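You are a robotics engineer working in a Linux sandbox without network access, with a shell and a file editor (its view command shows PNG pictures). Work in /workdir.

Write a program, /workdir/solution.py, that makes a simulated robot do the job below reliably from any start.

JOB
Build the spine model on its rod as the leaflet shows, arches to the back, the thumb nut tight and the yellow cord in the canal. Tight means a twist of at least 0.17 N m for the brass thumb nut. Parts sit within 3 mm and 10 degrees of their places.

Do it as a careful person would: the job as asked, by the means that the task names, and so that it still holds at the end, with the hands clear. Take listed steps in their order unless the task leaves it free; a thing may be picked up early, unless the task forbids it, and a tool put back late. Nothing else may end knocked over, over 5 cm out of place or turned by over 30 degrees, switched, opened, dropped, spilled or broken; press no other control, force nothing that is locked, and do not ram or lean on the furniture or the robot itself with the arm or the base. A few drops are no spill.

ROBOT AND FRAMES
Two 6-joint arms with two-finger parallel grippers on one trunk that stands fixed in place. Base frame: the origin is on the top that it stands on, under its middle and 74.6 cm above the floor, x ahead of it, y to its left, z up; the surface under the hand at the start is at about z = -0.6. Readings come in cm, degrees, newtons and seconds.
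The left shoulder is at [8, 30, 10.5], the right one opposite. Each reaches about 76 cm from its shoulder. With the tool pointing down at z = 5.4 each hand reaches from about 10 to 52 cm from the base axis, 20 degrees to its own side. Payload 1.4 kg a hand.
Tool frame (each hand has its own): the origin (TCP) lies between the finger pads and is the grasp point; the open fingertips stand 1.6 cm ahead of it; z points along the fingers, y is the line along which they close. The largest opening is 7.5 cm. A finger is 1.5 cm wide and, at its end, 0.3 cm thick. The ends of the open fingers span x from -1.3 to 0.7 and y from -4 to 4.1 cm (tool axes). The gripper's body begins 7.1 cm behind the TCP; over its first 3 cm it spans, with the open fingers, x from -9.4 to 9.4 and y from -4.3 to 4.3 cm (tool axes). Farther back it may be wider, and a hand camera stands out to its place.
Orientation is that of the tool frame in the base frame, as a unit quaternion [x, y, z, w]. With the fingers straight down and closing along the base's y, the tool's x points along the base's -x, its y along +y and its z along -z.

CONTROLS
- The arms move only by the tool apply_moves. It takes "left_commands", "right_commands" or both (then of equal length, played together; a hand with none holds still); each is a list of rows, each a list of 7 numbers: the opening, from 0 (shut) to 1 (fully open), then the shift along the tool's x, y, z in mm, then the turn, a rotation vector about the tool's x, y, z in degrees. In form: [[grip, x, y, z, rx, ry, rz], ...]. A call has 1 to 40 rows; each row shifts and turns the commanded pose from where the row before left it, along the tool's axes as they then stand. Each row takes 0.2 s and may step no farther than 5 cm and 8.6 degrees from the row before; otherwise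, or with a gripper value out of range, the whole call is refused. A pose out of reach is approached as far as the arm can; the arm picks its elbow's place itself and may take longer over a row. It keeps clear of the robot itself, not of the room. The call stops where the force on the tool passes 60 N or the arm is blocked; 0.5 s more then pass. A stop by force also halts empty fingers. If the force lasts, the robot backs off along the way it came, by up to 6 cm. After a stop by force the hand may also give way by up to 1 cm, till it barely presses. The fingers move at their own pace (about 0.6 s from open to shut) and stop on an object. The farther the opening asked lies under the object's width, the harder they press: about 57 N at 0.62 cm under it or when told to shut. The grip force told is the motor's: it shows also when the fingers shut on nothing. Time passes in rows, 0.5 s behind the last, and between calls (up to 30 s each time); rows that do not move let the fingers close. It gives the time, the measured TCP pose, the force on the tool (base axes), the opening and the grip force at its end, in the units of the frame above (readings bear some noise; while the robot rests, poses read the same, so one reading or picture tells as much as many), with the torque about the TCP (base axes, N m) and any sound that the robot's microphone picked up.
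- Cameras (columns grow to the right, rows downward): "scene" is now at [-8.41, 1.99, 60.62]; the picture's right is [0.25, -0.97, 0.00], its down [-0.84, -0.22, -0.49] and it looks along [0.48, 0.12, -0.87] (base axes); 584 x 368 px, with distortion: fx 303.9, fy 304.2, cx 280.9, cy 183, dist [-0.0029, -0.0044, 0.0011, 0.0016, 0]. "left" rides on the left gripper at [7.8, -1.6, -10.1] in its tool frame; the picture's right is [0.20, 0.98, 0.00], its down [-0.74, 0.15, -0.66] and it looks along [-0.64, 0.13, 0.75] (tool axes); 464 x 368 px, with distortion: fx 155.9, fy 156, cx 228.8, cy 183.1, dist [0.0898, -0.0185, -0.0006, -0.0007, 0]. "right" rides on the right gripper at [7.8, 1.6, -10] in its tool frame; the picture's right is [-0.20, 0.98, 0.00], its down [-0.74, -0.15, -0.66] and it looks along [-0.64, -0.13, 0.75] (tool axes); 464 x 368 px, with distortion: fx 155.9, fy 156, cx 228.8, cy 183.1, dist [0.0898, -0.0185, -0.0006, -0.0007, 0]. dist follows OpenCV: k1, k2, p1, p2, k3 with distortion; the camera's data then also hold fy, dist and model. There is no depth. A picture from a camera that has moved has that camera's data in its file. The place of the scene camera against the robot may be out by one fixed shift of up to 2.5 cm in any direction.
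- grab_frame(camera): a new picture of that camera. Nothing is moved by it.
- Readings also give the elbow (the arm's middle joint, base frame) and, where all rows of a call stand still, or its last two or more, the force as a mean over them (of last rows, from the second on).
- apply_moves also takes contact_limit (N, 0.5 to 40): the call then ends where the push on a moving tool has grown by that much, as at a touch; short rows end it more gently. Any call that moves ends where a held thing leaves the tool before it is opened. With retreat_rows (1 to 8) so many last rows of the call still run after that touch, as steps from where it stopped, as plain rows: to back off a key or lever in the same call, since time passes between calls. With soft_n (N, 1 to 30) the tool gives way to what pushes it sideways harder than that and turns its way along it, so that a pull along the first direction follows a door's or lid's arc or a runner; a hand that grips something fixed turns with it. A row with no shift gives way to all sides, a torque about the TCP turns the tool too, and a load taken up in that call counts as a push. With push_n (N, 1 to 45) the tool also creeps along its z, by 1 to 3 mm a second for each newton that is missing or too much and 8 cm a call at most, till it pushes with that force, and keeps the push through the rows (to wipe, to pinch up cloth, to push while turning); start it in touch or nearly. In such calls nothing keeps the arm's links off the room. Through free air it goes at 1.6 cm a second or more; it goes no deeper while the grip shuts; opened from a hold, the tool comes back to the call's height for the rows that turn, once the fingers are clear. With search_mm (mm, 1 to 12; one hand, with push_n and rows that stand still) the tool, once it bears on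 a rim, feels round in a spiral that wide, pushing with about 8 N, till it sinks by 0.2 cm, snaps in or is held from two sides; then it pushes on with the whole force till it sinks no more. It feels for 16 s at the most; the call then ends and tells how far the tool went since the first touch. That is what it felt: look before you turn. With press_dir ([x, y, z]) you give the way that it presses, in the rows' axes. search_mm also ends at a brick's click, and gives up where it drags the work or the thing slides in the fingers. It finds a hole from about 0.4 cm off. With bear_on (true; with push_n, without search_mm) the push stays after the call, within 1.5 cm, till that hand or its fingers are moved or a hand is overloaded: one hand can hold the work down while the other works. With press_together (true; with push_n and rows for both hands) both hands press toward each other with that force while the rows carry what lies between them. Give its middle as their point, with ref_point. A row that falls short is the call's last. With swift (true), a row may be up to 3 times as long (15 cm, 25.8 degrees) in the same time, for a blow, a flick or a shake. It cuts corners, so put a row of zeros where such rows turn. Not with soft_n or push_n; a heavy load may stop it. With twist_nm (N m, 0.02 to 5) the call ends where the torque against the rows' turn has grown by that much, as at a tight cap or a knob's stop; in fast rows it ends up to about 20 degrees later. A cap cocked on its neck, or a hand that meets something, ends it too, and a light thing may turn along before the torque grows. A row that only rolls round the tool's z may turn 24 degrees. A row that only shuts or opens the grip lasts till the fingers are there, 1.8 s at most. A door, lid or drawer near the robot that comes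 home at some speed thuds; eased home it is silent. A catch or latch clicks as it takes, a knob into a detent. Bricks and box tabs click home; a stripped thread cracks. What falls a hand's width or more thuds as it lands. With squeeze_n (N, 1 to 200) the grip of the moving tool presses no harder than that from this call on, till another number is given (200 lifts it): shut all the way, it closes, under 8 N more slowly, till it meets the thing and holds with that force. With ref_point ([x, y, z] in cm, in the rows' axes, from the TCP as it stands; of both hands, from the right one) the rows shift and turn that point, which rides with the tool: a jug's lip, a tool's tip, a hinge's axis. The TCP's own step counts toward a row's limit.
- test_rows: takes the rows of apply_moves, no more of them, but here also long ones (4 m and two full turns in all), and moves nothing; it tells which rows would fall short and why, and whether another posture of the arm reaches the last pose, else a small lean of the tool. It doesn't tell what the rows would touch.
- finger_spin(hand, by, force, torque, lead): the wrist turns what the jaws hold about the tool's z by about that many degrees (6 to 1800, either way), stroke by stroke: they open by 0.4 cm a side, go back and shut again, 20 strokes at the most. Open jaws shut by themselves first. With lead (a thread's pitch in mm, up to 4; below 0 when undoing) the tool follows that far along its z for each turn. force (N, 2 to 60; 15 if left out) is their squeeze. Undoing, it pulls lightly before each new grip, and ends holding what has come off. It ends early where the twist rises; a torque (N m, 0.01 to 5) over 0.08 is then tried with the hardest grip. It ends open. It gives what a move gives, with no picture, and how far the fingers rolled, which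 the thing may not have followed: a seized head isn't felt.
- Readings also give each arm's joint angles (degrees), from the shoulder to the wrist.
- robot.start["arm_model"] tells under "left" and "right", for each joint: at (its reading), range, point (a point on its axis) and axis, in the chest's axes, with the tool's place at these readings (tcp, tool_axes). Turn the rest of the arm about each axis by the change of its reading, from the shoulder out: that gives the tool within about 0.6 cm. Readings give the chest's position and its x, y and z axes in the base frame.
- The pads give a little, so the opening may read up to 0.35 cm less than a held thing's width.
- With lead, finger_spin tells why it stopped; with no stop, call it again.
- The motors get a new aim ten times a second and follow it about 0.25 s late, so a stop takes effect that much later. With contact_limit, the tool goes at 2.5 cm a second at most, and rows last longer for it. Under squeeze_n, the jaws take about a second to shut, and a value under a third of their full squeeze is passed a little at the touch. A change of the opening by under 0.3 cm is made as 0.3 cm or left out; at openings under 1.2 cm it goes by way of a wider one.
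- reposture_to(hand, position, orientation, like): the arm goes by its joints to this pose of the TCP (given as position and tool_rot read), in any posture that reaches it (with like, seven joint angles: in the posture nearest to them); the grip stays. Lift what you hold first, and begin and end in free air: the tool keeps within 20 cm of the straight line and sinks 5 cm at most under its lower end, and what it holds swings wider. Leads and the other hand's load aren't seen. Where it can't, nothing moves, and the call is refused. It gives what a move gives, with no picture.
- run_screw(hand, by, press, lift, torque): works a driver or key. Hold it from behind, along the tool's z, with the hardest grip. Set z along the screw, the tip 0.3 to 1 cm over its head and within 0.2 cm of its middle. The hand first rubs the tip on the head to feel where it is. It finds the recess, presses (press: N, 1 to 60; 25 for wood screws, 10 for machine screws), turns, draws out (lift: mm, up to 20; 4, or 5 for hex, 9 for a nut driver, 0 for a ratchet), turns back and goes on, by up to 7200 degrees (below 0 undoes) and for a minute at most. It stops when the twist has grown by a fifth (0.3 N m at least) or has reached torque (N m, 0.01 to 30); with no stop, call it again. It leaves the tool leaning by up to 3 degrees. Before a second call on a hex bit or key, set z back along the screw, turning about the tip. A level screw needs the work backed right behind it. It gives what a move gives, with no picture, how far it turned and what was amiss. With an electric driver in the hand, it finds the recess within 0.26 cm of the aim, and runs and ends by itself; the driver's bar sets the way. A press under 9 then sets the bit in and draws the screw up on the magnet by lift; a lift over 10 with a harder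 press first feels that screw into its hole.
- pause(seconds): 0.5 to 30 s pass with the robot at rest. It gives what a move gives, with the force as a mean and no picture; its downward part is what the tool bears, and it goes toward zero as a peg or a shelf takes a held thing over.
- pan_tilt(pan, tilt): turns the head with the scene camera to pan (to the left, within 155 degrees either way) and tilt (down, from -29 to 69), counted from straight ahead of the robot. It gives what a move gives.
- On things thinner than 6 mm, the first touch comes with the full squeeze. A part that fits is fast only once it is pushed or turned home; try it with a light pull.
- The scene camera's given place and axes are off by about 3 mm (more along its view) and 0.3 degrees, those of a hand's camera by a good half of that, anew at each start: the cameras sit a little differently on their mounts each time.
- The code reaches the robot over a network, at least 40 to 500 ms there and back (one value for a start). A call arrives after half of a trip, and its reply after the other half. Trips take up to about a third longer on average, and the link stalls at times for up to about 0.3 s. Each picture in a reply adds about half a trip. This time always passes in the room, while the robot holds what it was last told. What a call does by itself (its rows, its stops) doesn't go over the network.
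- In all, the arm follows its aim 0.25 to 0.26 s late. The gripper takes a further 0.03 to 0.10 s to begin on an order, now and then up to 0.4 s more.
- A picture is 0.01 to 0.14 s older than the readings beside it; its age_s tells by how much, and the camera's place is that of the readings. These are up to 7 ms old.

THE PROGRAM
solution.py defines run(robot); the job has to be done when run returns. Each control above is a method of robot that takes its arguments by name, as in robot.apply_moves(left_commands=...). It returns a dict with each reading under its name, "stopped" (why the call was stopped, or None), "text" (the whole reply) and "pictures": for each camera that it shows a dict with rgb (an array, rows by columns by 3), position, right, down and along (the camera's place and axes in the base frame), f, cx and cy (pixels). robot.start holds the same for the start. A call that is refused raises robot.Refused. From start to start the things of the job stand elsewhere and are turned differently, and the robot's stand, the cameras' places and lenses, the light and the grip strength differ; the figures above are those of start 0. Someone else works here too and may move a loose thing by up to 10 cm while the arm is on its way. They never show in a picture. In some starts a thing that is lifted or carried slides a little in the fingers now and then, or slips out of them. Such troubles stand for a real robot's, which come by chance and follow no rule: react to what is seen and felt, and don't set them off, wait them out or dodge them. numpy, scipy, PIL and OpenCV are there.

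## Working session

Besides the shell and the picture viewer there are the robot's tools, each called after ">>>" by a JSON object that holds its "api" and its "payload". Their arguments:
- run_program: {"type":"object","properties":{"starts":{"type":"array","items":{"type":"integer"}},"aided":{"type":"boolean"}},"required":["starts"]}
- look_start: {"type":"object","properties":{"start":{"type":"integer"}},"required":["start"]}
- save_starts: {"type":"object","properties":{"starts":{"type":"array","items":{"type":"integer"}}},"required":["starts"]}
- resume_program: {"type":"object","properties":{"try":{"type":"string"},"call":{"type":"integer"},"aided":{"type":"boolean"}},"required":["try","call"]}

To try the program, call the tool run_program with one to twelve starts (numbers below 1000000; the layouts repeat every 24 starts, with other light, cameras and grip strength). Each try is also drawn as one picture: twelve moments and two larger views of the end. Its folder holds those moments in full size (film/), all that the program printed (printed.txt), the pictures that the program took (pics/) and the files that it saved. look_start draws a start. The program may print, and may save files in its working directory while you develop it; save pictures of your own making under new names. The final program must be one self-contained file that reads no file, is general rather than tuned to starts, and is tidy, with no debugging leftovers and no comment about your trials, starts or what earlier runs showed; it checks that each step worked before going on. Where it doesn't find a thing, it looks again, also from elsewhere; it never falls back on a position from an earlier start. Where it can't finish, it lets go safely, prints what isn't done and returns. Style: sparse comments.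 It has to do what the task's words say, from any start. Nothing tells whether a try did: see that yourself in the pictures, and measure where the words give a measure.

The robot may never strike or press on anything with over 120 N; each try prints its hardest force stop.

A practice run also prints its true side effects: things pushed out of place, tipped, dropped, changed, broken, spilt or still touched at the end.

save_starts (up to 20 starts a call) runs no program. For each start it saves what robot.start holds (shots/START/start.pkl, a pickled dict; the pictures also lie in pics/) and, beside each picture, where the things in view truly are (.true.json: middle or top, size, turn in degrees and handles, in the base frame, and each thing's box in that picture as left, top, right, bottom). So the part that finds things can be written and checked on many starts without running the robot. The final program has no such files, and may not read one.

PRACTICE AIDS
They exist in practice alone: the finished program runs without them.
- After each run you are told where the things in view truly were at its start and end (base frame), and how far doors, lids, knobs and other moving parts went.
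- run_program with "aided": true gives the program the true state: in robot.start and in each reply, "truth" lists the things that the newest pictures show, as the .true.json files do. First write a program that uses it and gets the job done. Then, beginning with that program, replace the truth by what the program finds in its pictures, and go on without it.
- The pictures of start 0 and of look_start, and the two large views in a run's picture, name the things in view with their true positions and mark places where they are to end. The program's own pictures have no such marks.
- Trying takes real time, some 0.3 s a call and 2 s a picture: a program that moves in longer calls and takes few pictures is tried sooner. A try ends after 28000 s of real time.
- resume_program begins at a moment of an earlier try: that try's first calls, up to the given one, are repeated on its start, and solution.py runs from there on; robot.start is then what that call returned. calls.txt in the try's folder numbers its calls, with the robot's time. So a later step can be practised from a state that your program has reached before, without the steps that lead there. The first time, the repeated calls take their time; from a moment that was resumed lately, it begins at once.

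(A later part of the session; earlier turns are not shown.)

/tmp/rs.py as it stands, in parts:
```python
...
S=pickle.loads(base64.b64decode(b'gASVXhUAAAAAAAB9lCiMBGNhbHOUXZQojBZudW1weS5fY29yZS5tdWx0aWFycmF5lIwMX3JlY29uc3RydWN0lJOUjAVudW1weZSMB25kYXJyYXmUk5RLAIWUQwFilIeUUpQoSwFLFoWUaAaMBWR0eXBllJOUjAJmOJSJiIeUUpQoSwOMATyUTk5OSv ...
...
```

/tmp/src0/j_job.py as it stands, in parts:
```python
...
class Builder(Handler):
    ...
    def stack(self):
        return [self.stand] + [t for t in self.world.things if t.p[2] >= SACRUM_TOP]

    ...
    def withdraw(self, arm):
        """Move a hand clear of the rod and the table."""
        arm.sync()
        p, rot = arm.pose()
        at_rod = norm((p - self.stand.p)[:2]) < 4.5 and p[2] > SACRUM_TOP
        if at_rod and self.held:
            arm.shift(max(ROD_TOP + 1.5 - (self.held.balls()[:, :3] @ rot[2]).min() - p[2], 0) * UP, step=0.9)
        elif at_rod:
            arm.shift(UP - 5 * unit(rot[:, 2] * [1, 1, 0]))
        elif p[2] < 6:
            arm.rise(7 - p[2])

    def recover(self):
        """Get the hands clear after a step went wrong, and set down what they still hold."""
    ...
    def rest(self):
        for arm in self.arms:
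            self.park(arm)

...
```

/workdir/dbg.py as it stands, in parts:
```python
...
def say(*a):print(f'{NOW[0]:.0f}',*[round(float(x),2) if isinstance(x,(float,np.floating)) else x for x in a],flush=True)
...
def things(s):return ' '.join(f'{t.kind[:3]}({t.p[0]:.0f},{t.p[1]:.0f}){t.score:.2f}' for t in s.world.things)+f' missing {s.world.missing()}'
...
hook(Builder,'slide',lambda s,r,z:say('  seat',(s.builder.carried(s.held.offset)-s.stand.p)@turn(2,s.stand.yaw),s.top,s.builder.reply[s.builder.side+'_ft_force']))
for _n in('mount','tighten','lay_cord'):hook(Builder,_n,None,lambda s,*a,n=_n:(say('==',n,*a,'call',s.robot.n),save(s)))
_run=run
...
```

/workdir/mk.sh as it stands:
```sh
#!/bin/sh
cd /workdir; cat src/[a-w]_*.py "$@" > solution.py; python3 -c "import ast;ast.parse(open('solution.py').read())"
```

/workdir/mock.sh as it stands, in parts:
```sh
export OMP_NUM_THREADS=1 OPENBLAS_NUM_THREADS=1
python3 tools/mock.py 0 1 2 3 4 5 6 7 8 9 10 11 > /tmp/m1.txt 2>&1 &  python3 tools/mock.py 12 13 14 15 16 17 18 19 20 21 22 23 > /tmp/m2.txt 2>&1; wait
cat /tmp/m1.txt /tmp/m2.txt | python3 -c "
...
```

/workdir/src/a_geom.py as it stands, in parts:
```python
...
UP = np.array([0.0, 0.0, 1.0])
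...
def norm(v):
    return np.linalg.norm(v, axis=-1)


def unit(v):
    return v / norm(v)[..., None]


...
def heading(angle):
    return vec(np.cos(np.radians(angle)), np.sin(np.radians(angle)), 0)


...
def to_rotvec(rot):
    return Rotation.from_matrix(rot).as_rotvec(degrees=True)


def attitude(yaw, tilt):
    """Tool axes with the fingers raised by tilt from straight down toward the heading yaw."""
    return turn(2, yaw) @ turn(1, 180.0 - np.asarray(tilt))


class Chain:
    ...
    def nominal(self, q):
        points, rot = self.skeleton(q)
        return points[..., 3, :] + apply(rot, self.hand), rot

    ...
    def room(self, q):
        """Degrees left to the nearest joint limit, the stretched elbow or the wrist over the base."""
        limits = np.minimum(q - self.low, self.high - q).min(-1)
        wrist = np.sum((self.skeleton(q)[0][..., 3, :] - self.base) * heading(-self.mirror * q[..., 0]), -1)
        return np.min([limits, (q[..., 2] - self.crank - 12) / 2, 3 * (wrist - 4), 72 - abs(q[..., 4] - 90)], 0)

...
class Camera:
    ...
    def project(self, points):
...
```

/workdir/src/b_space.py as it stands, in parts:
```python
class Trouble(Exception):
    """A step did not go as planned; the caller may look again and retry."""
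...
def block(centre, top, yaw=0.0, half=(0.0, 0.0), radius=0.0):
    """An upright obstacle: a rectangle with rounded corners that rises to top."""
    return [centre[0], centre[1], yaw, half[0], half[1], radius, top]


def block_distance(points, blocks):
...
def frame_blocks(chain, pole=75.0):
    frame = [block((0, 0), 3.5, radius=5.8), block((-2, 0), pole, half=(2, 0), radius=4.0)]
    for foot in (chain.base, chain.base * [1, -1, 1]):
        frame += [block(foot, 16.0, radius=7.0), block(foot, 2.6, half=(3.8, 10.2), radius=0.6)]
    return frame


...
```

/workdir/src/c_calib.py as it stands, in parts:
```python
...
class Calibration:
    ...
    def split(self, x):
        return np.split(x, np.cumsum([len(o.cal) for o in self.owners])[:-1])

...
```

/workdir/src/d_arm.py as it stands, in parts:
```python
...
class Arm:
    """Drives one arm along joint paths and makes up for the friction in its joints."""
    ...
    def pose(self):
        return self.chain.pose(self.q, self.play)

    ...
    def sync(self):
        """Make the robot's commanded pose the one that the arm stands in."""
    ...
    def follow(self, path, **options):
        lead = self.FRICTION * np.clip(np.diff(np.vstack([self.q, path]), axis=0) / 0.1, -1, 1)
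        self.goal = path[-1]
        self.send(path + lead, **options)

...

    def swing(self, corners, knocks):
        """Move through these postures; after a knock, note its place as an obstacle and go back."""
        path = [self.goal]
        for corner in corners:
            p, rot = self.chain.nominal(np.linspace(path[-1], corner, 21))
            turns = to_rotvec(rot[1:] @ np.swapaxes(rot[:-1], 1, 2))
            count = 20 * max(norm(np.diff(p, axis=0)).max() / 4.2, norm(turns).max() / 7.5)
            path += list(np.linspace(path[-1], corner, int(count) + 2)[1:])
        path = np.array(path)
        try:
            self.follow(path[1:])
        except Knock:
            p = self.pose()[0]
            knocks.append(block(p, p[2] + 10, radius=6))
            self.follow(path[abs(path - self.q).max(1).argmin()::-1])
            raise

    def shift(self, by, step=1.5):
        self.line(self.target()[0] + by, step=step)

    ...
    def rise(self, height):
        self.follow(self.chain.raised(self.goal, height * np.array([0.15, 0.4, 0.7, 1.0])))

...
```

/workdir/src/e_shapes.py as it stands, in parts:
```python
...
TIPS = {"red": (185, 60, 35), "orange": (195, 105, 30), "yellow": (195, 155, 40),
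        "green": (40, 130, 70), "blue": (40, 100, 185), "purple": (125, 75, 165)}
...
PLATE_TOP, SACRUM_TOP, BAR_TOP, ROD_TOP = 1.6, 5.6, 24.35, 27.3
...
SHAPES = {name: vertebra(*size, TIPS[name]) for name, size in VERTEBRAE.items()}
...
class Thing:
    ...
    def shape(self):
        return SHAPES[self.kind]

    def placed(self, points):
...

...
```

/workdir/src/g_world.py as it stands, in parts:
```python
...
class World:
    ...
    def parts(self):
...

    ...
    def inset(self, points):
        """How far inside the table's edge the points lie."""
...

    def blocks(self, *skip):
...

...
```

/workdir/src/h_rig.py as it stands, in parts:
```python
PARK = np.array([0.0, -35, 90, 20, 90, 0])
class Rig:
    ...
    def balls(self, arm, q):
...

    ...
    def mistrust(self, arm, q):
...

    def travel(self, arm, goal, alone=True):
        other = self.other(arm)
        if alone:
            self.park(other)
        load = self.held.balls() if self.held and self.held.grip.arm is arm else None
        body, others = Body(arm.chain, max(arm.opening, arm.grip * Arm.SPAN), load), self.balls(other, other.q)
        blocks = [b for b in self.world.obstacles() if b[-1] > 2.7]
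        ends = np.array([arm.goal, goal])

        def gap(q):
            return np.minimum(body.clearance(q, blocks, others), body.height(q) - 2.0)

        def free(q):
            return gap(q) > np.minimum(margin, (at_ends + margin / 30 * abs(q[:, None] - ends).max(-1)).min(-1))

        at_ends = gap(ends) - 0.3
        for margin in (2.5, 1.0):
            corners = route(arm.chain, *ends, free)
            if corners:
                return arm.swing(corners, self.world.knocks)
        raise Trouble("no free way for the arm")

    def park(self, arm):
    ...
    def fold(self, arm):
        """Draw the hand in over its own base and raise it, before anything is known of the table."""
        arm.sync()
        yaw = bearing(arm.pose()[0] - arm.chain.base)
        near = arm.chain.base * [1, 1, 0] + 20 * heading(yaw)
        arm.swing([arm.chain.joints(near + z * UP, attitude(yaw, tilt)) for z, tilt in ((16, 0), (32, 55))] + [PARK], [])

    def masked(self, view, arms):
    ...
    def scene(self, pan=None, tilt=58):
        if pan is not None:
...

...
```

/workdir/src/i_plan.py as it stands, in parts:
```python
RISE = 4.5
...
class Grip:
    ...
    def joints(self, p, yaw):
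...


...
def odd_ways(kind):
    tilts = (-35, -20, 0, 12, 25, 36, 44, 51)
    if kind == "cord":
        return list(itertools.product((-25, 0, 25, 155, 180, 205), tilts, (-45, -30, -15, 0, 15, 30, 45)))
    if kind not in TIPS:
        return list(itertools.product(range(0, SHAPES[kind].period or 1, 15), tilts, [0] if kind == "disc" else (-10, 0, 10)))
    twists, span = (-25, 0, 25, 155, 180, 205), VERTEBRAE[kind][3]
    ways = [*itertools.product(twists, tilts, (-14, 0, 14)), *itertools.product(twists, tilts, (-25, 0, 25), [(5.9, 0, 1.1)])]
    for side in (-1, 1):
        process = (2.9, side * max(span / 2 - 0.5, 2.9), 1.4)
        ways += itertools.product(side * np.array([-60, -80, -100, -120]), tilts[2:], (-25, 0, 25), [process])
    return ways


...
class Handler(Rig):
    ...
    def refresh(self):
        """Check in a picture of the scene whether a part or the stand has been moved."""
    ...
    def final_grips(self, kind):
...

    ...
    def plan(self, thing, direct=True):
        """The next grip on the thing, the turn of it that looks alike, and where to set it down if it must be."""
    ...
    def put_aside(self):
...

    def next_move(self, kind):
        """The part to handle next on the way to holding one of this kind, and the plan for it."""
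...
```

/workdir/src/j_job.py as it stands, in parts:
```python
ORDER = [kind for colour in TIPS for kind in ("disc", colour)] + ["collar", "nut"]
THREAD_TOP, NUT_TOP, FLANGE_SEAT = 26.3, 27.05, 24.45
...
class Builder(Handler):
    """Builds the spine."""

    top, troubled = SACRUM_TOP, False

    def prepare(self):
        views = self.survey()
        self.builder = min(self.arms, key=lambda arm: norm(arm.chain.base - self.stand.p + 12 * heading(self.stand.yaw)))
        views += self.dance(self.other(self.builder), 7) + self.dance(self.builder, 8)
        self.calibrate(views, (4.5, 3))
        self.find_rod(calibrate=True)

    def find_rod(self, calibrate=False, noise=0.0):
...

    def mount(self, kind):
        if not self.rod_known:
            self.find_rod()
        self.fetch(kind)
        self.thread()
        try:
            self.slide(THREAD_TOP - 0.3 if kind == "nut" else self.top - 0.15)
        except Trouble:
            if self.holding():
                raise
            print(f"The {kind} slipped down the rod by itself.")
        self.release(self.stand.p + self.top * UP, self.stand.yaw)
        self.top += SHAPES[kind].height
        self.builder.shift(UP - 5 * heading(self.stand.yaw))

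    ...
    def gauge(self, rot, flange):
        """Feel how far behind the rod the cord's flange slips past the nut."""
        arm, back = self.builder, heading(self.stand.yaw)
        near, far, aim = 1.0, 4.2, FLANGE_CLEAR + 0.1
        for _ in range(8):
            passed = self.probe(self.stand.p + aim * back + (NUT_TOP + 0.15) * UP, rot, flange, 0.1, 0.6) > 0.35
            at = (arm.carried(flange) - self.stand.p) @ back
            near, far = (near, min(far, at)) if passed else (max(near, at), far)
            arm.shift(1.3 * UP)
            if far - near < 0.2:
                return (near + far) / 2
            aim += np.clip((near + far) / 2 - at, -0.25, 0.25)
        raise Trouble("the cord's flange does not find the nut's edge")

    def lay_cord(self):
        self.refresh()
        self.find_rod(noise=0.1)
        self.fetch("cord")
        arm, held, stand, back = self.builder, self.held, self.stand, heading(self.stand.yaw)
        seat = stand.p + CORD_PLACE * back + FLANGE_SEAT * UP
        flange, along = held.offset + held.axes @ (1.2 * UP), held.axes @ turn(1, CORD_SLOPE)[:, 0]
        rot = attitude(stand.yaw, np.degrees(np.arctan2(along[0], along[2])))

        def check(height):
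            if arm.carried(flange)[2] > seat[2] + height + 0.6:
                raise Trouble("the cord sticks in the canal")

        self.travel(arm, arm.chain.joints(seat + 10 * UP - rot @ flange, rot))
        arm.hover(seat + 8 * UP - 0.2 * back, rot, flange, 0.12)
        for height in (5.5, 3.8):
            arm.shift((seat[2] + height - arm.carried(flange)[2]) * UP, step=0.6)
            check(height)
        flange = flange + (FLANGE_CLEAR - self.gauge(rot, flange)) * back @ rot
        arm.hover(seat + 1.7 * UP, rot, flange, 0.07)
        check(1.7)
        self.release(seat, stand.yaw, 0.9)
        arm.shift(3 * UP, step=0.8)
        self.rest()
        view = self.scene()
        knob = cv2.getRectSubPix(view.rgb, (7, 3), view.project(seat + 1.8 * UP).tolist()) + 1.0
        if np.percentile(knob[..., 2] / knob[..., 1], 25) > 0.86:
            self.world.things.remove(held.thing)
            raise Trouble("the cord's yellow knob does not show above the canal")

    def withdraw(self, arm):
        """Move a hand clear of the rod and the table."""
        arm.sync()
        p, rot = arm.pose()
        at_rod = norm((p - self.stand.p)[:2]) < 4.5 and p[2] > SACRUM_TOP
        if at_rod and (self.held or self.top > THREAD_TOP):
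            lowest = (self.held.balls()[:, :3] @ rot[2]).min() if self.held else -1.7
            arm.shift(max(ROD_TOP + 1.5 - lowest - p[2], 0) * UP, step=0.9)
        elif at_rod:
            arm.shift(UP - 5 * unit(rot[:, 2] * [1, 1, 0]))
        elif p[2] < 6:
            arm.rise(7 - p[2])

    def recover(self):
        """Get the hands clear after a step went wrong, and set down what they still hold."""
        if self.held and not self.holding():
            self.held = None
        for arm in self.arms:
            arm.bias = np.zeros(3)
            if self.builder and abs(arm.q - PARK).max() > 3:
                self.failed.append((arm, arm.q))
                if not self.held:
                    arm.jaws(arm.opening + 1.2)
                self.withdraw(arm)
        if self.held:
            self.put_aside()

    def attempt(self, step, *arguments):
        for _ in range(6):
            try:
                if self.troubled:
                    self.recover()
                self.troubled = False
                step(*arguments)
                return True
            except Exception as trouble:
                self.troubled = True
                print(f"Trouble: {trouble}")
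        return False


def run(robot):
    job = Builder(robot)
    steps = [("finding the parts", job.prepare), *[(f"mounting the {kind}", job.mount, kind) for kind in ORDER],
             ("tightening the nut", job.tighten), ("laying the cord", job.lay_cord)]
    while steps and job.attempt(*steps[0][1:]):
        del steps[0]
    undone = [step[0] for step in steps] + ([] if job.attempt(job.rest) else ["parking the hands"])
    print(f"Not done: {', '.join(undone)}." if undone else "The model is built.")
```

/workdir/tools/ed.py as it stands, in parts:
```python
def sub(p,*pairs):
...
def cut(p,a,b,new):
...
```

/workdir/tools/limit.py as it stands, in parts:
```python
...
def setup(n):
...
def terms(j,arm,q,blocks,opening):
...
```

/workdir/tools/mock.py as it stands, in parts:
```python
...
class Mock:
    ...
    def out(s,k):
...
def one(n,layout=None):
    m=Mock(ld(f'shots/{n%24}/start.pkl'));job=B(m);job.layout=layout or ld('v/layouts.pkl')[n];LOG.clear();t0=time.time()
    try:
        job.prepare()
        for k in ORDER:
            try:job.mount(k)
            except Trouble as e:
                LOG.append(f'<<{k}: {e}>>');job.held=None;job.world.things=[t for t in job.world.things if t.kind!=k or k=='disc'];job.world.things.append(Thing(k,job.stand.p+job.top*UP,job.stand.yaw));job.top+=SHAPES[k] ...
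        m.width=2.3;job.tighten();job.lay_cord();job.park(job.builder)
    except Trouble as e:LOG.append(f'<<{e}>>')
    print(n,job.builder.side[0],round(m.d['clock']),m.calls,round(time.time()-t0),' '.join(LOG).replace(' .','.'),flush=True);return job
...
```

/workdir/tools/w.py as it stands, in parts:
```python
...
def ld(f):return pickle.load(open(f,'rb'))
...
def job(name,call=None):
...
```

```bash
cd /workdir && cat tools/ed.py && python3 - <<'E'
import sys;sys.path.insert(0,'tools')
from ed import *
sub('src/i_plan.py','''    if kind not in TIPS:
        return list(itertools.product(range(0, SHAPES[kind].period or 1, 15), tilts, [0] if kind == "disc" else (-10, 0, 10)))
''','''    if kind == "disc":
        return list(itertools.product((-28, -14, 0, 14, 28, 73, 90, 107), tilts))  # aslant, the oval squirts out
    if kind not in TIPS:
        return list(itertools.product([0], tilts, (-10, 0, 10)))
''')
E
cat > tools/mc.py <<'E'
import sys;sys.path.insert(0,'tools')
from limit import *
rng=np.random.default_rng(int(sys.argv[1]));tot=0;bad=[];t0=time.time()
while time.time()-t0<float(sys.argv[2]):
    n=rng.integers(24);j=setup(n);P=j.world.parts();t=P[rng.integers(len(P))]
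    t.p=t.p+rng.uniform(4,10)*heading(rng.uniform(0,360));t.yaw+=rng.uniform(-20,20)
    pts=t.placed(t.shape.points)*[1,1,0];F=frame_blocks(j.builder.chain);F=[F[0],F[3],F[5]]
    if block_distance(pts,j.world.blocks(t)+F).min()<.5 or j.world.inset(pts).min()<1:continue
    tot+=1
    if not j.plan(t,True):
        try:u=j.next_move(t.kind)[0];ok=u.kind!=t.kind
        except Trouble:ok=False
        bad.append((n,t.kind,t.p,t.yaw));print(n,t.kind,t.p[:2].round(),'r',*[round(norm((t.p-a.chain.base)[:2])) for a in j.arms],'edge %.0f'%j.world.inset(t.p),'fix %.1f'%block_distance(pts,j.world.blocks(*P)).min(),'nb'*ok,flush=True)
print(len(bad),'of',tot);pickle.dump(bad,open(f'v/bad{sys.argv[1]}.pkl','wb'))
E
export OMP_NUM_THREADS=1 OPENBLAS_NUM_THREADS=1; python3 tools/mc.py 1 400 > /tmp/a1 & python3 tools/mc.py 2 400 > /tmp/a2; wait; cat /tmp/a1 /tmp/a2
```

```text
def sub(p,*pairs):
    s=open(p).read()
    for a,b in zip(pairs[::2],pairs[1::2]):
        assert s.count(a)==1,(p,a,s.count(a));s=s.replace(a,b)
    open(p,'w').write(s)
def cut(p,a,b,new):
    s=open(p).read();i=s.index(a);j=s.index(b,i) if b else len(s);open(p,'w').write(s[:i]+new+s[j:])
3 disc [57. 18.] r 53 70 edge 16 fix 2.8 
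14 nut [ 74. -57.] r 110 73 edge 9 fix 16.6 
10 collar [ 13. -28.] r 59 7 edge 13 fix 18.4 nb
3 of 511
6 disc [62. 19.] r 58 75 edge 14 fix 1.6 nb
12 disc [13. 32.] r 8 62 edge 21 fix 10.9 
7 collar [ 57. -56.] r 99 57 edge 20 fix 0.6 nb
3 disc [63. 19.] r 58 75 edge 11 fix 1.8 
4 blue [61. 74.] r 70 118 edge 8 fix 10.2 
13 disc [68.  1.] r 69 69 edge 4 fix 11.7 
7 collar [ 68. -62.] r 111 69 edge 13 fix 11.3 nb
16 disc [55. 16.] r 50 67 edge 18 fix 0.7 nb
8 of 521
```

```bash
cd /workdir && python3 - <<'E'
import sys;sys.path.insert(0,'tools')
from ed import *
sub('src/j_job.py',
'''    top, troubled = SACRUM_TOP, False
''','''    troubled = False

    @property
    def top(self):
        return SACRUM_TOP + sum(t.shape.height for t in self.stack()[1:])
''',
'''    def mount(self, kind):
        if not self.rod_known:
''','''    def mount(self, kind, layer):
        if len(self.stack()) > layer:
            return
        if not self.rod_known:
''',
'''        self.top += SHAPES[kind].height
''','',
'''    def lay_cord(self):
        self.refresh()
''','''    def insert_cord(self):
        self.refresh()
''',
'''        arm.shift(3 * UP, step=0.8)
        self.rest()
        view = self.scene()
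        knob = cv2.getRectSubPix(view.rgb, (7, 3), view.project(seat + 1.8 * UP).tolist()) + 1.0
        if np.percentile(knob[..., 2] / knob[..., 1], 25) > 0.86:
            self.world.things.remove(held.thing)
''','''        arm.shift(3 * UP, step=0.8)

    def lay_cord(self):
        if self.stack()[-1].kind != "cord":
            self.insert_cord()
        self.rest()
        cord, view = self.stack()[-1], self.scene()
        knob = cv2.getRectSubPix(view.rgb, (7, 3), view.project(cord.p + 1.8 * UP).tolist()) + 1.0
        if np.percentile(knob[..., 2] / knob[..., 1], 25) > 0.86:
            self.world.things.remove(cord)
''',
'''    steps = [("finding the parts", job.prepare), *[(f"mounting the {kind}", job.mount, kind) for kind in ORDER],
             ("tightening''','''    steps = [("finding the parts", job.prepare),
             *[(f"mounting the {kind}", job.mount, kind, layer) for layer, kind in enumerate(ORDER, 1)],
             ("tightening''')
E
cat rs.sh; grep -n "height" src/e_shapes.py; sed -n 1,141p src/e_shapes.py
```

```text
#!/bin/sh
# rs.sh RUN STATECALL script.py : solution.py that starts from a saved state; script defines go(j)
cd /workdir; python3 - "$@" > /tmp/rs.py <<'P'
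import sys,glob,base64
d=sorted(glob.glob(f'/workdir/runs/*{sys.argv[1]}'))[-1]
print('import base64\nS=pickle.loads(base64.b64decode(%r))'%base64.b64encode(open(f'{d}/S{sys.argv[2]}.pkl','rb').read()))
print('''def main(robot):
    j=Builder(robot);j.calibration.adopt(np.concatenate(S['cals']))
    W=j.world=World.__new__(World);W.knocks=[];W.middle,W.yaw,W.refuted,W.things=S['middle'],S['yaw'],[],[]
    for t in S['things']:x=Thing('disc',[0,0,0]);x.__dict__.update(t);W.things.append(x)
    j.top=S['top'];j.builder=j.arms[S['builder']=='right']
    for a,m in zip(j.arms,S.get('mids',[])):a.middle=m
    for a in j.arms:a.sync();a.grip=min(a.opening/7.5,1)
    go(j)''')
P
./mk.sh dbg.py /tmp/rs.py $3
7:# width, depth and height of the body, and the span of the side processes
33:    def __init__(self, solids, colours, blocks, width=0.0, height=0.0, period=360):
36:        self.width, self.height, self.period = width, height, period
41:def vertebra(width, depth, height, span, tip):
42:    z = height / 2
46:    side, top = prism(depth, width, 0, height, 2.4)
49:              *[(p, EXTRA) for p, _ in arch], top, (oval(0.72, 1.02, height, 20), HOLE)]
50:    blocks = [block((0, 0), height, half=(0.2, (width - depth) / 2 + 0.2), radius=depth / 2 - 0.2),
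54:    return Shape(solids, [BONE, BONE * 0.45, BONE * 0.25, BONE * 0.92, tip], blocks, width, height)
57:def ring(depth, width, height, hole, colours):
59:    solids = prism(depth, width, 0, height, 2.4 if flat else 2) + [(oval(*hole, height, 20 if flat else 2), HOLE)]
60:    blocks = [block((0, 0), height, half=(0, (width - depth) / 2), radius=depth / 2)]
61:    return Shape(solids, colours, blocks, width, height, 180 if flat else 0)


TABLE, TOP, SIDE, HOLE, EXTRA, TIP, UNKNOWN = range(7)
BONE = np.array([205, 192, 168])
TIPS = {"red": (185, 60, 35), "orange": (195, 105, 30), "yellow": (195, 155, 40),
        "green": (40, 130, 70), "blue": (40, 100, 185), "purple": (125, 75, 165)}
# width, depth and height of the body, and the span of the side processes
VERTEBRAE = {"red": (5.03, 3.6, 2.55, 8.6), "orange": (4.84, 3.5, 2.52, 8.8), "yellow": (4.64, 3.35, 2.46, 9.3),
             "green": (4.44, 3.2, 2.4, 8.4), "blue": (4.24, 3.1, 2.35, 7.6), "purple": (4.05, 2.95, 2.2, 5.6)}
CANAL = 2.7
PLATE_TOP, SACRUM_TOP, BAR_TOP, ROD_TOP = 1.6, 5.6, 24.35, 27.3
CORD_SLOPE = 9.0


def oval(depth, width, z, power=2.0, x=0.0):
    ray = heading(np.arange(0, 360, 9.0))
    return ray / (abs(ray) ** power).sum(1, keepdims=True) ** (1 / power) * [depth / 2, width / 2, 0] + [x, 0, z]


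def prism(depth, width, low, high, power=2.0, x=0.0, paints=(SIDE, TOP)):
    top = oval(depth, width, high, power, x)
    return [(np.vstack([top, oval(depth, width, low, power, x)]), paints[0]), (top, paints[1])]


def blob(radius, *centres):
    ball = unit(np.array([v for v in itertools.product((-1.0, 0, 1), repeat=3) if any(v)]))
    return np.vstack([radius * ball + centre for centre in centres])


class Shape:
    """A thing as convex solids in painting order; x points to its back, the origin lies under its hole."""

    def __init__(self, solids, colours, blocks, width=0.0, height=0.0, period=360):
        self.solids, self.blocks = solids, np.array(blocks, float)
        self.colours = np.array([(80, 100, 85), *colours], float)
        self.width, self.height, self.period = width, height, period
        self.points = np.vstack([points for points, _ in solids])
        self.radius = norm(self.points[:, :2]).max()


def vertebra(width, depth, height, span, tip):
    z = height / 2
    half = [(0.42, 0.6, [(1.2, 1.25, 0.6), (3.2, 1.2, 0.5)]), (0.36, 0.9, [(3.3, 1.1, 0.4), (3.95, 0, 0.4)]),
            (0.45, 0.1, [(3.7, 1.95, 0.4)]), (0.38, 0.1, [(2.5, 1.5, 0.25), (2.95, span / 2 - 0.4, 0.25)])]
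    arch = [(blob(r, *np.multiply(ridge, [1, y, 1]) + z * UP), drop) for r, drop, ridge in half for y in (-1, 1)]
    side, top = prism(depth, width, 0, height, 2.4)
    solids = [side, (oval(2, 2, 0.4, x=CANAL), SIDE), *[(np.vstack([p, p - drop * UP]), SIDE) for p, drop in arch],
              (blob(0.42, (4.7, 0, z - 0.3), (4.7, 0, z + 0.2), (6.7, 0, z - 0.3), (6.7, 0, z)), TIP),
              *[(p, EXTRA) for p, _ in arch], top, (oval(0.72, 1.02, height, 20), HOLE)]
    blocks = [block((0, 0), height, half=(0.2, (width - depth) / 2 + 0.2), radius=depth / 2 - 0.2),
              block((3.2, 0), z + 0.9, half=(0.4, 1.7), radius=0.7),
              block((2.85, 0), z + 0.6, half=(0, span / 2 - 0.5), radius=0.5),
              block((5.6, 0), z + 0.6, half=(1.2, 0), radius=0.45)]
    return Shape(solids, [BONE, BONE * 0.45, BONE * 0.25, BONE * 0.92, tip], blocks, width, height)


def ring(depth, width, height, hole, colours):
    flat = depth < width
    solids = prism(depth, width, 0, height, 2.4 if flat else 2) + [(oval(*hole, height, 20 if flat else 2), HOLE)]
    blocks = [block((0, 0), height, half=(0, (width - depth) / 2), radius=depth / 2)]
    return Shape(solids, colours, blocks, width, height, 180 if flat else 0)


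def cord():
    """It lies on its flange and its tip; x points to the tip and the origin lies under the flange."""
    def piece(*rings):
        return np.vstack([oval(size, size, along) for along, size in rings])

    flange, shaft, knob = piece((-0.15, 2.4), (0.15, 2.4)), piece((0.2, 1.1), (5.5, 0.95), (7.0, 0.25)), piece((-2.15, 1.25), (-0.2, 1.25))
    lit = [(points[-points[:, 0] > 0.6 * abs(points[:, 1])], TOP) for points in (shaft, knob)]
    solids = [(points @ turn(1, 90 + CORD_SLOPE).T + 1.2 * UP, label) for points, label in [(shaft, SIDE), (knob, SIDE), (flange, HOLE), *lit]]
    blocks = [block((3.4, 0), 1.5, half=(3.2, 0), radius=0.5), block((0, 0), 2.4, half=(0, 0.9), radius=0.3),
              block((-0.8, 0), 2.2, half=(0.7, 0), radius=0.7)]
    return Shape(solids, [(190, 170, 100), (110, 90, 40), (130, 105, 45)], blocks, 1.3, 1.2)


def stand():
    wings = [(blob(1.7, (0.6, y * 2.2, 3.6), (0.8, y * 4.0, 3.7)), EXTRA) for y in (-1, 1)]
    solids = (prism(15, 17, 0, PLATE_TOP, 60, 1.25) + wings + [(blob(1.6, (3.0, 0, 3.6)), EXTRA)]
              + [(np.vstack([oval(3.1, 3.8, PLATE_TOP), oval(3.8, 5.2, SACRUM_TOP, 2.4)]), HOLE),
                 (oval(3.8, 5.2, SACRUM_TOP, 2.4), TIP)])
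    blocks = [block((1.25, 0), PLATE_TOP, half=(7.5, 8.5)), block((1.5, 0), SACRUM_TOP, half=(1.5, 3.6), radius=2.1),
              block((0, 0), ROD_TOP, radius=0.5)]
    return Shape(solids, [(215, 215, 215), (120, 120, 120), BONE * 0.7, BONE * 0.85, BONE], blocks, 17, PLATE_TOP)


def holder():
    solids = prism(8, 8, 0, 0.5, 60) + prism(6, 6, 0.5, 7.8, 60) + [(oval(1.3, 1.3, 7.8), HOLE)]
    blocks = [block((0, 0), 0.5, half=(4, 4)), block((0, 0), 7.8, half=(3, 3))]
    return Shape(solids, [(205, 175, 140), (130, 100, 60), (50, 35, 20)], blocks, 8, 4, 90)


def leaflet():
    def board(half, low, high):
        return np.array([(0.573 * z - 9.7, y, z) for z in (low, high) for y in (-half, half)])

    levels = (0, 2, 4, 6.5, 9.5, 13, 17, 21.5, 26.5)
    steps = [block((0.286 * low, 0), high, half=(9.7 - 0.286 * low, 21)) for low, high in zip(levels, levels[1:])]
    solids = [(board(21, 0, 8), TOP), (board(19.5, 1.5, 12), UNKNOWN), (board(26, 7, 12), UNKNOWN)]
    return Shape(solids, [(190, 188, 182)], steps, 42, 0)


SHAPES = {name: vertebra(*size, TIPS[name]) for name, size in VERTEBRAE.items()}
SHAPES.update(
    vertebra=vertebra(4.55, 3.3, 2.45, 8.0, (130, 110, 85)), cord=cord(), stand=stand(), holder=holder(),
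    disc=ring(3.1, 4.35, 0.78, (0.75, 1.12), [(170, 195, 220), (85, 110, 135), (40, 55, 65)]),
    collar=ring(2.2, 2.2, 0.9, (0.65, 0.65), [(65, 65, 65), (15, 15, 15), (5, 5, 5)]),
    nut=ring(2.4, 2.4, 1.4, (0.6, 0.6), [(190, 150, 80), (55, 45, 15), (50, 30, 5)]), leaflet=leaflet())
# the colours that a top and the table take under a lamp's sheen
SHEENS, GLARE = {"collar": [(92, 92, 92)]}, (145, 150, 145)
# how much more readily than a vertebra a shape fits a picture
HANDICAP = {"disc": 0.06, "nut": 0.09, "collar": 0.06, "cord": 0.05}


def family(kind):
    return "vertebra" if kind in TIPS else kind


def strongest(things):
    return max(things, key=lambda thing: thing.score)


class Thing:
    """A shape at a place on the table, with how well it matched the picture."""

    gauged = None

    def __init__(self, kind, p, yaw=0.0, score=0.0, colours=None):
        self.kind, self.p, self.yaw, self.score, self.colours = kind, np.array(p, float), yaw, score, colours

    @property
    def shape(self):
        return SHAPES[self.kind]

    def placed(self, points):
        return points @ turn(2, self.yaw).T + self.p

    def blocks(self):
        blocks = self.shape.blocks.copy()
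        blocks[:, :2] = blocks[:, :2] @ turn(2, self.yaw)[:2, :2].T + self.p[:2]
        return list(blocks + [0, 0, self.yaw, 0, 0, 0, self.p[2]])
```

```bash
cd /workdir && python3 - <<'E'
import glob,os,re
for r in('049_start201','049_start202','049_start203','055_start209','055_start212','055_start218'):
    d='runs/'+r
    C=[l.split() for l in open(d+'/calls.txt')];g=[c for c in C if 'grab' in c[3]]
    P=sorted(glob.glob(d+'/pics/*.png'),key=lambda f:int(os.path.basename(f).split('_')[0]));P=dict(zip([c[0] for c in g],P[len(P)-len(g):]))
    s=''.join('S' if 'scene' in P.get(c[0],'') else 'H' if c[0] in P else 'y' if 'repos' in c[3] else 'p' if 'pause' in c[3] else 'm' for c in C)
    for m in re.finditer('ymy',s):
        i=m.start();print(r,C[i][:2],s[i-14:i]+'|'+s[i:i+8],[round(float(C[k][1])-float(C[k-1][1]),1) for k in range(i-4,i)])
E
```

```text
049_start201 ['1', '0.9'] |ymymmSmS [1.3, 1.7, 2.5, 0.4]
049_start201 ['320', '699.3'] mmmmmmSymmHmmm|ymymSymH [0.4, 5.7, 1.5, 1.1]
049_start201 ['639', '1358.4'] ymmmmymmmmymmm|ymymmpmm [1.1, 3.7, 1.7, 6.1]
049_start201 ['688', '1423.6'] mpmpmpmpmmymmm|ymymmpmm [1.1, 3.2, 1.3, 1.3]
049_start201 ['737', '1487.2'] mpmpmpmpmmymmm|ymymmpmm [1.1, 3.1, 1.4, 1.3]
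049_start202 ['1', '0.8'] |ymymmSmS [0.9, 1.4, 2.1, 0.1]
049_start202 ['346', '612.6'] mmmmmmmSymHmmm|ymymSymH [0.1, 1.9, 1.2, 0.9]
049_start202 ['445', '761.7'] mmmmmSymHmmmmm|ymySmSym [1.1, 1.0, 1.5, 1.3]
049_start202 ['632', '1113.6'] ymmmmymmmmymmm|ymymmpmm [0.8, 3.3, 1.0, 1.5]
049_start202 ['681', '1160.5'] mpmpmpmpmmymmm|ymymmpmm [0.8, 2.7, 1.0, 1.0]
049_start202 ['730', '1208.0'] mpmpmpmpmmymmm|ymymmpmm [0.8, 2.8, 1.0, 0.8]
049_start202 ['779', '1255.9'] mpmpmpmpmmymmm|ymymmpmm [0.8, 2.8, 0.9, 0.9]
049_start203 ['1', '0.8'] |ymymmSmS [0.8, 1.4, 2.3, 0.1]
049_start203 ['380', '693.3'] mmmmmSymHSymHm|ymySymHm [2.1, 3.9, 0.1, 1.8]
049_start203 ['598', '1084.5'] ymmmmymmmmymmm|ymymmpmm [0.9, 3.4, 1.0, 1.4]
049_start203 ['647', '1134.2'] mpmpmpmpmmymmm|ymymmpmm [0.9, 2.8, 1.0, 0.9]
055_start209 ['1', '0.8'] |ymymmSmS [0.1, 1.0, 0.8, 2.9]
055_start209 ['186', '350.0'] mmmmmmmmmmmmmm|ymymSmyS [2.0, 2.0, 1.2, 1.9]
055_start212 ['1', '0.9'] |ymymmSmS [1.2, 1.6, 2.5, 0.3]
055_start212 ['306', '621.0'] mmmSymmHmmmmmm|ymySmSym [1.2, 1.5, 1.6, 2.2]
055_start212 ['547', '1134.1'] ymmmmymmmmymmm|ymymmpmm [1.0, 3.6, 1.3, 6.3]
055_start212 ['596', '1194.2'] mpmpmpmpmmymmm|ymymmpmm [1.0, 3.1, 1.2, 1.2]
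055_start212 ['645', '1253.2'] mpmpmpmpmmymmm|ymymmpmm [1.0, 3.0, 1.2, 1.2]
055_start218 ['1', '1.3'] |ymymmSmS [1.0, 1.5, 2.7, 0.2]
055_start218 ['416', '786.1'] mmmmmSymHmmmmm|ymySmSym [1.3, 1.1, 1.5, 2.8]
055_start218 ['638', '1214.1'] ymmmmymmmmymmm|ymymmpmm [0.9, 3.4, 1.1, 1.6]
055_start218 ['687', '1266.0'] mpmpmpmpmmymmm|ymymmpmm [0.9, 3.0, 1.0, 1.4]
055_start218 ['736', '1318.4'] mpmpmpmpmmymmm|ymymmpmm [0.8, 2.9, 1.1, 1.0]
```

```bash
cd /workdir && python3 - <<'E'
import sys;sys.path.insert(0,'tools')
from limit import *
for n in range(24):
    j=setup(n);a=j.builder;s=j.stand;out=[]
    if n==0:print(a.chain.low,a.chain.high,a.chain.crank,a.chain.links,a.chain.base)
    for k,z in(('disc',5.6),('red',6.4),('orange',9.7),('yellow',13),('green',16.2)):
        g=j.final_grips(k)[0];p,r=g.pose(s.p+z*UP,s.yaw);r=attitude(s.yaw,55)
        q=a.chain.joints(p+UP-5*heading(s.yaw),r);T=terms(j,a,q,[block((999,0),1)],6)
        if n==17 or k=='orange':print(n,k[:3],q.round(),'room %.0f'%a.chain.room(q),{a:round(float(b),1) for a,b in T.items() if b<4})
E
```

```text
[-148.  -88.    2.  -88.    2. -118.] [173. 118. 175.  88. 178. 118.] 13.766468866153573 [ 2.   26.41 25.22  7.4 ] [ 6.   29.99 10.49]
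0 ora [ 46. -25. 137.  18. 117.  21.] room 38 {}
1 ora [ 54. -14. 129.  20. 126.  31.] room 36 {}
2 ora [ 67. -23. 132.  39. 138.  50.] room 24 {}
3 ora [ 49. -38. 141.  35. 130.  35.] room 32 {}
4 ora [ 39. -43. 144.  30. 121.  25.] room 31 {}
5 ora [ 50. -33. 140.  27. 124.  29.] room 35 {}
6 ora [ 37. -36. 143.  23. 114.  18.] room 32 {}
7 ora [ 33. -36. 143.  22. 112.  17.] room 32 {}
8 ora [ 50. -29. 139.  21. 119.  23.] room 36 {}
9 ora [ 51. -27. 138.  21. 121.  25.] room 37 {}
10 ora [ 49. -38. 143.  28. 122.  26.] room 32 {}
11 ora [ 60. -16. 129.  30. 134.  42.] room 28 {}
12 ora [ 45. -44. 144.  37. 128.  33.] room 29 {}
13 ora [ 47. -37. 143.  26. 120.  24.] room 32 {}
14 ora [ 34. -37. 143.  21. 111.  16.] room 32 {}
15 ora [ 49. -27. 138.  22. 122.  26.] room 37 {}
16 ora [ 54. -38. 141.  34. 129.  34.] room 33 {}
17 dis [ 42. -30. 152.  10. 119.  22.] room 23 {}
17 red [ 42. -32. 148.  15. 119.  23.] room 27 {}
17 ora [ 42. -33. 141.  23. 119.  23.] room 34 {}
17 yel [ 42. -33. 134.  31. 119.  23.] room 41 {}
17 gre [ 42. -32. 126.  38. 119.  23.] room 43 {}
18 ora [ 46. -34. 140.  31. 129.  34.] room 33 {}
19 ora [ 47. -33. 141.  26. 123.  27.] room 34 {}
20 ora [ 52. -31. 140.  25. 123.  27.] room 35 {}
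21 ora [ 41. -42. 144.  31. 123.  27.] room 31 {}
22 ora [ 49. -26. 138.  18. 117.  21.] room 37 {}
23 ora [ 49. -36. 142.  28. 123.  27.] room 33 {}
```

```bash
cd /workdir && cat > solution.py <<'E'
def run(robot):
    print(robot.start['text'])
E
```

```text
(no output)
```

>>> {"api": "resume_program", "payload": {"try": "055_start209", "call": 185}}

```text
start 209: the program ran to its end; ended at 349 s after 0 calls; force stops 0; side effects: none; picture: runs/057_start209/film.png
truly, at the start (base frame, cm): spinal disc middle [35.8, -1.7, 0.0], turned -106.0 degrees; red tipped vertebra middle [43.1, 50.8, 0.8], turned 84.0 degrees; spinal disc middle [24.9, -34.8, 0.0], turned 37.0 degrees; orange tipped vertebra middle [23.3, 27.9, 0.8], turned -21.0 degrees; spinal disc middle [50.8, 2.3, 0.0], turned -147.0 degrees; yellow tipped vertebra middle [31.1, 63.6, 0.8], turned -9.0 degrees; spinal disc middle [31.7, -16.5, 0.0], turned -102.0 degrees; green tipped vertebra middle [19.6, 16.6, 0.8], turned 88.0 degrees; spinal disc middle [56.2, -4.6, 0.0], turned 160.0 degrees; blue tipped vertebra middle [45.1, 62.8, 0.8], turned 94.0 degrees; spinal disc middle [20.8, -18.9, 0.0], turned -44.0 degrees; purple tipped vertebra middle [32.7, 40.3, 0.7], turned -17.0 degrees; black collar middle [7.1, -6.2, 0.0], turned 131.0 degrees; spinal cord model middle [43.7, -31.0, 0.4], turned 83.0 degrees; brass thumb nut middle [26.6, -28.7, 0.3], turned 20.0 degrees; cord holder middle [41.6, -24.3, 3.5], turned -96.0 degrees
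truly, at the end (base frame, cm): red tipped vertebra middle [39.2, 15.2, 7.2], turned -98.0 degrees; spinal disc middle [24.9, -34.8, 0.0], turned 37.0 degrees; orange tipped vertebra middle [39.2, 15.2, 10.5], turned -96.0 degrees; spinal disc middle [36.5, 15.6, 5.6], turned -96.0 degrees; spinal disc middle [31.7, -16.5, 0.0], turned -102.0 degrees; green tipped vertebra middle [19.6, 16.6, 0.8], turned 88.0 degrees; spinal disc middle [56.2, -4.6, 0.0], turned 160.0 degrees; blue tipped vertebra middle [45.1, 62.8, 0.8], turned 94.0 degrees; spinal disc middle [20.8, -18.9, 0.0], turned -44.0 degrees; purple tipped vertebra middle [32.7, 40.3, 0.7], turned -17.0 degrees; black collar middle [7.1, -6.2, 0.0], turned 131.0 degrees; spinal cord model middle [43.7, -31.0, 0.4], turned 83.0 degrees; brass thumb nut middle [26.6, -28.7, 0.3], turned 20.0 degrees; spine stand middle [37.7, 15.4, 13.2], turned -96.0 degrees; leaflet middle [63.8, 37.6, 12.8], turned -98.0 degrees; cord holder middle [41.6, -24.3, 3.5], turned -96.0 degrees
clock: 349.2
left_position: [35.02, 14.99, 14.24]
left_tool_rot: [0.045, 0.855, -0.041, 0.515]
left_ft_force: [-0.4, -0.1, 0.4]
left_mean force: [0.09, -0.09, 0.69]
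left_wrist_torque: [0.05, 0.01, 0.01]
left_opening: 6.12
left_gripper_force: 0.1
left_joint angles: [38.7, -27.1, 0.0, 140.5, 8.2, 117.2, 17.2]
left_elbow: [-1.8, 36.29, 34.0]
left hand out of reach, approached as far as the arm can: row 1 (row 1: the arm can't take that pose from this posture; short by 0.0 cm and 4.0 degrees)
right_position: [33.52, -30.02, 52.98]
right_tool_rot: [0.0, 0.61, -0.001, 0.793]
right_ft_force: [0.2, -1.7, 0.0]
right_mean force: [0.04, -1.0, -0.7]
right_wrist_torque: [0.02, 0.03, 0.04]
right_opening: 4.33
right_gripper_force: 0.2
right_joint angles: [-0.1, -35.6, 0.0, 90.3, 20.4, 89.9, -0.1]
right_elbow: [-7.4, -30.0, 32.0]
left joints allow a turn about the tool's z of: [140.0, -100.0]
chest position: [-0.01, 0.0, 10.51]
chest axes: [[1.0, 0.0, 0.0], [0.0, 1.0, 0.0], [0.0, 0.0, 1.0]]
head pan, tilt: [0.0, 58.1]
```

```bash
cd /workdir && python3 - <<'E'
import sys;sys.path.insert(0,'tools')
from ed import *
cut('src/d_arm.py','    def swing(','    def shift(','''    def sweep(self, corners):
        """The postures, one for each row, from where the arm is through these corners."""
        path = [self.goal]
        for corner in corners:
            p, rot = self.chain.nominal(np.linspace(path[-1], corner, 21))
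            turns = to_rotvec(rot[1:] @ np.swapaxes(rot[:-1], 1, 2))
            count = 20 * max(norm(np.diff(p, axis=0)).max() / 4.2, norm(turns).max() / 7.5)
            path += list(np.linspace(path[-1], corner, int(count) + 2)[1:])
        return np.array(path)

''')
sub('src/h_rig.py',
'''            return gap(q) > np.minimum(margin, (at_ends + margin / 30 * abs(q[:, None] - ends).max(-1)).min(-1))
''','''            apart = abs(q[:, None] - ends).max(-1)
            trusted = (apart.min(-1) < 30) | (self.mistrust(arm, q) == 0)
            return trusted & (gap(q) > np.minimum(margin, (at_ends + margin / 30 * apart).min(-1)))
''',
'''                return arm.swing(corners, self.world.knocks)
        raise Trouble("no free way for the arm")
''','''                return self.swing(arm, arm.sweep(corners))
        raise Trouble("no free way for the arm")

    def swing(self, arm, path):
        """Follow a path; where the arm is stopped, note the place and go back."""
        try:
            arm.follow(path[1:])
        except Trouble as trouble:
            p = arm.pose()[0]
            if isinstance(trouble, Knock):
                self.world.knocks.append(block(p, p[2] + 10, radius=6))
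            if not arm.lost:
                self.failed.append((arm, arm.q))
                arm.follow(path[abs(path - arm.q).max(1).argmin()::-1])
            raise
''',
'''        arm.swing([arm.chain.joints(near + z * UP, attitude(yaw, tilt)) for z, tilt in ((16, 0), (32, 55))] + [PARK], [])
''','''        corners = [arm.chain.joints(near + z * UP, attitude(yaw, tilt)) for z, tilt in ((16, 0), (32, 55))]
        arm.follow(arm.sweep(corners + [PARK])[1:])
''')
sub('src/j_job.py','''        if self.held:
            self.put_aside()
''','''        if self.held:
            self.put_aside()
        if self.builder:
            self.rest()
''')
sub('rs.sh',"j.top=S['top'];","")
sub('tools/mock.py',"for k in ORDER:","for i,k in enumerate(ORDER,1):","job.mount(k)","job.mount(k,i)",";job.top+=SHAPES[k].height","")
sub('dbg.py',"say('==',n,*a,'call'","say('==',n,*a[:1],'call'")
E
cat > tools/fault.py <<'E'
import sys;sys.path.insert(0,'tools')
from mock import *
import io,contextlib,traceback
def go(n,seed,rate):
    rng=np.random.default_rng(seed)
    class M(Mock):
        def apply_moves(s,**kw):
            bad=rng.uniform()<rate
            if bad:
                k=next(k for k in kw if k.endswith('commands'));kw[k]=kw[k][:rng.integers(1,len(kw[k])+1)];LOG2.append('/'.join(f.name[:5] for f in traceback.extract_stack()[4:-2]))
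            return dict(super().apply_moves(**kw),text='would meet'*bad)
    m=M(ld(f'shots/{n}/start.pkl'));LOG2=[];J=[]
    class F(B):
        layout=ld('v/layouts.pkl')[n];recover=Builder0.recover
        def tighten(s):J.append(s);m.width=2.3;super().tighten()
        def scene(s,*a):
            v=super().scene(*a);v.rgb=v.rgb*0+np.array([200,200,50],np.uint8);return v
    w.Builder=F;out=io.StringIO()
    with contextlib.redirect_stdout(out):w.run(m)
    L=[l for l in out.getvalue().split('\n') if l and 'fell short' not in l]
    ok=L==['The model is built.'] and [t.kind for t in J[0].stack()][1:]==ORDER+['cord']
    print(n,len(LOG2),'ok' if ok else (L,LOG2[-8:]),end='; ' if ok else '\n',flush=True)
Builder0=w.Builder
for n in map(int,sys.argv[3:]):go(n,n+int(sys.argv[1]),float(sys.argv[2]))
E
./mk.sh; export OMP_NUM_THREADS=1 OPENBLAS_NUM_THREADS=1; python3 tools/fault.py 0 0.02 $(seq 0 11) > /tmp/a1 2>&1 & python3 tools/fault.py 0 0.02 $(seq 12 23) > /tmp/a2 2>&1; wait; cat /tmp/a1 /tmp/a2 | cut -c1-700
```

```text
0 12 ok; 1 8 ok; 2 9 ok; 3 10 ok; 4 9 ok; 5 21 ok; 6 5 ok; 7 6 ok; 8 9 ok; 9 7 ok; 10 9 ok; 11 9 ok; 12 10 (["Trouble: out of the arm's reach", "Trouble: out of the arm's reach", "Trouble: out of the arm's reach", "Trouble: out of the arm's reach", "Trouble: out of the arm's reach", "Trouble: out of the arm's reach", "Trouble: out of the arm's reach", "Trouble: out of the arm's reach", "Trouble: out of the arm's reach", "Trouble: out of the arm's reach", 'Not done: tightening the nut, laying the cord, parking the hands.'], ['mount/fetch/pick/pick/jaws', 'mount/fetch/pick/pick/desce/trave/swing/follo', 'mount/fetch/inspe/look/shot/trave/swing/follo', 'mount/relea/jaws', 'mount/slide/line/foll
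13 10 ok; 14 12 ok; 15 9 ok; 16 9 ok; 17 15 ok; 18 12 ok; 19 7 ok; 20 6 ok; 21 11 (['Not done: mounting the red, mounting the disc, mounting the orange, mounting the disc, mounting the yellow, mounting the disc, mounting the green, mounting the disc, mounting the blue, mounting the disc, mounting the purple, mounting the collar, mounting the nut, tightening the nut, laying the cord.'], ['recov/rest/park/trave/swing/follo', 'recov/rest/park/trave/swing/follo', 'mount/fetch/pick/pick/desce/lower/follo', 'mount/fetch/pick/pick/desce/lower/follo', 'mount/fetch/pick/pick/desce/lower/follo', 'mount/fetch/pick/pick/desce/lower/follo', 'mount/fetch/put/desce/trave/swing/follo', 'mount/fetch/pick/pic
22 6 ok; 23 8 ok; 
```

```bash
cd /workdir && python3 - <<'E'
import sys;sys.path.insert(0,'tools')
from ed import *
sub('src/j_job.py','''        if at_rod and (self.held or self.top > THREAD_TOP):
            lowest = (self.held.balls()[:, :3] @ rot[2]).min() if self.held else -1.7
            arm.shift(max(ROD_TOP + 1.5 - lowest - p[2], 0) * UP, step=0.9)
        elif at_rod:
            arm.shift(UP - 5 * unit(rot[:, 2] * [1, 1, 0]))
        elif p[2] < 6:
            arm.rise(7 - p[2])
''','''        if at_rod and self.held:
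            lowest = (self.held.balls()[:, :3] @ rot[2]).min()
            arm.shift(max(ROD_TOP + 1.5 - lowest - p[2], 0) * UP, step=0.9)
        elif at_rod and self.top < THREAD_TOP:
            arm.shift(UP - 5 * unit(rot[:, 2] * [1, 1, 0]))
        elif at_rod or p[2] < 6:
            arm.rise(RISE + 1)
''','for _ in range(6):\n            try:','for _ in range(8):\n            try:')
E
./mk.sh; export OMP_NUM_THREADS=1 OPENBLAS_NUM_THREADS=1; python3 tools/fault.py 100 0.02 $(seq 0 11) > /tmp/a1 2>&1 & python3 tools/fault.py 0 0.025 $(seq 12 23) > /tmp/a2 2>&1; wait; cat /tmp/a1 /tmp/a2 | cut -c1-400
cat > x13.py <<'E'

_rng=np.random.default_rng(int(time.time()*1000)%99991)
_send=Arm.send
def send(s,path,**o):
    j=JOB[0];st=[f.name for f in traceback.extract_stack()]
    rate=0 if not j.rod_known and 'thread' not in st or 'recover' in st else .05 if 'insert_cord' in st and 'fetch' not in st else .025 if 'slide' in st or 'release' in st and 'put' not in st else .012 if 'thread' in st or 'tighten' in st else .006
    if _rng.uniform()<rate:
        _send(s,path[:_rng.integers(1,len(path)+1)],**o);s.sync();print('FAULT',round(NOW[0]),'/'.join(n for n in st[st.index('attempt')+1:-1] if n!='g'));raise Trouble('injected')
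    _send(s,path,**o)
Arm.send=send
E
./mk.sh dbg.py x13.py
```

```text
0 8 ok; 1 6 ok; 2 5 ok; 3 12 ok; 4 2 ok; 5 19 ok; 6 8 ok; 7 13 ok; 8 8 ok; 9 17 ok; 10 11 ok; 11 5 ok; 12 15 ok; 13 11 ok; 14 19 ok; 15 10 ok; 16 17 (['Not done: tightening the nut, laying the cord.'], ['tight/tight/strok/wind/follo', 'tight/tight/snug/snug/bear/follo', 'tight/tight/trave/swing/follo', 'tight/tight/strok/jaws', 'tight/tight/strok/jaws', 'tight/tight/snug/snug/bear/follo', 'tight/t
17 18 ok; 18 13 ok; 19 14 ok; 20 10 ok; 21 19 ok; 22 10 ok; 23 11 ok; 
```

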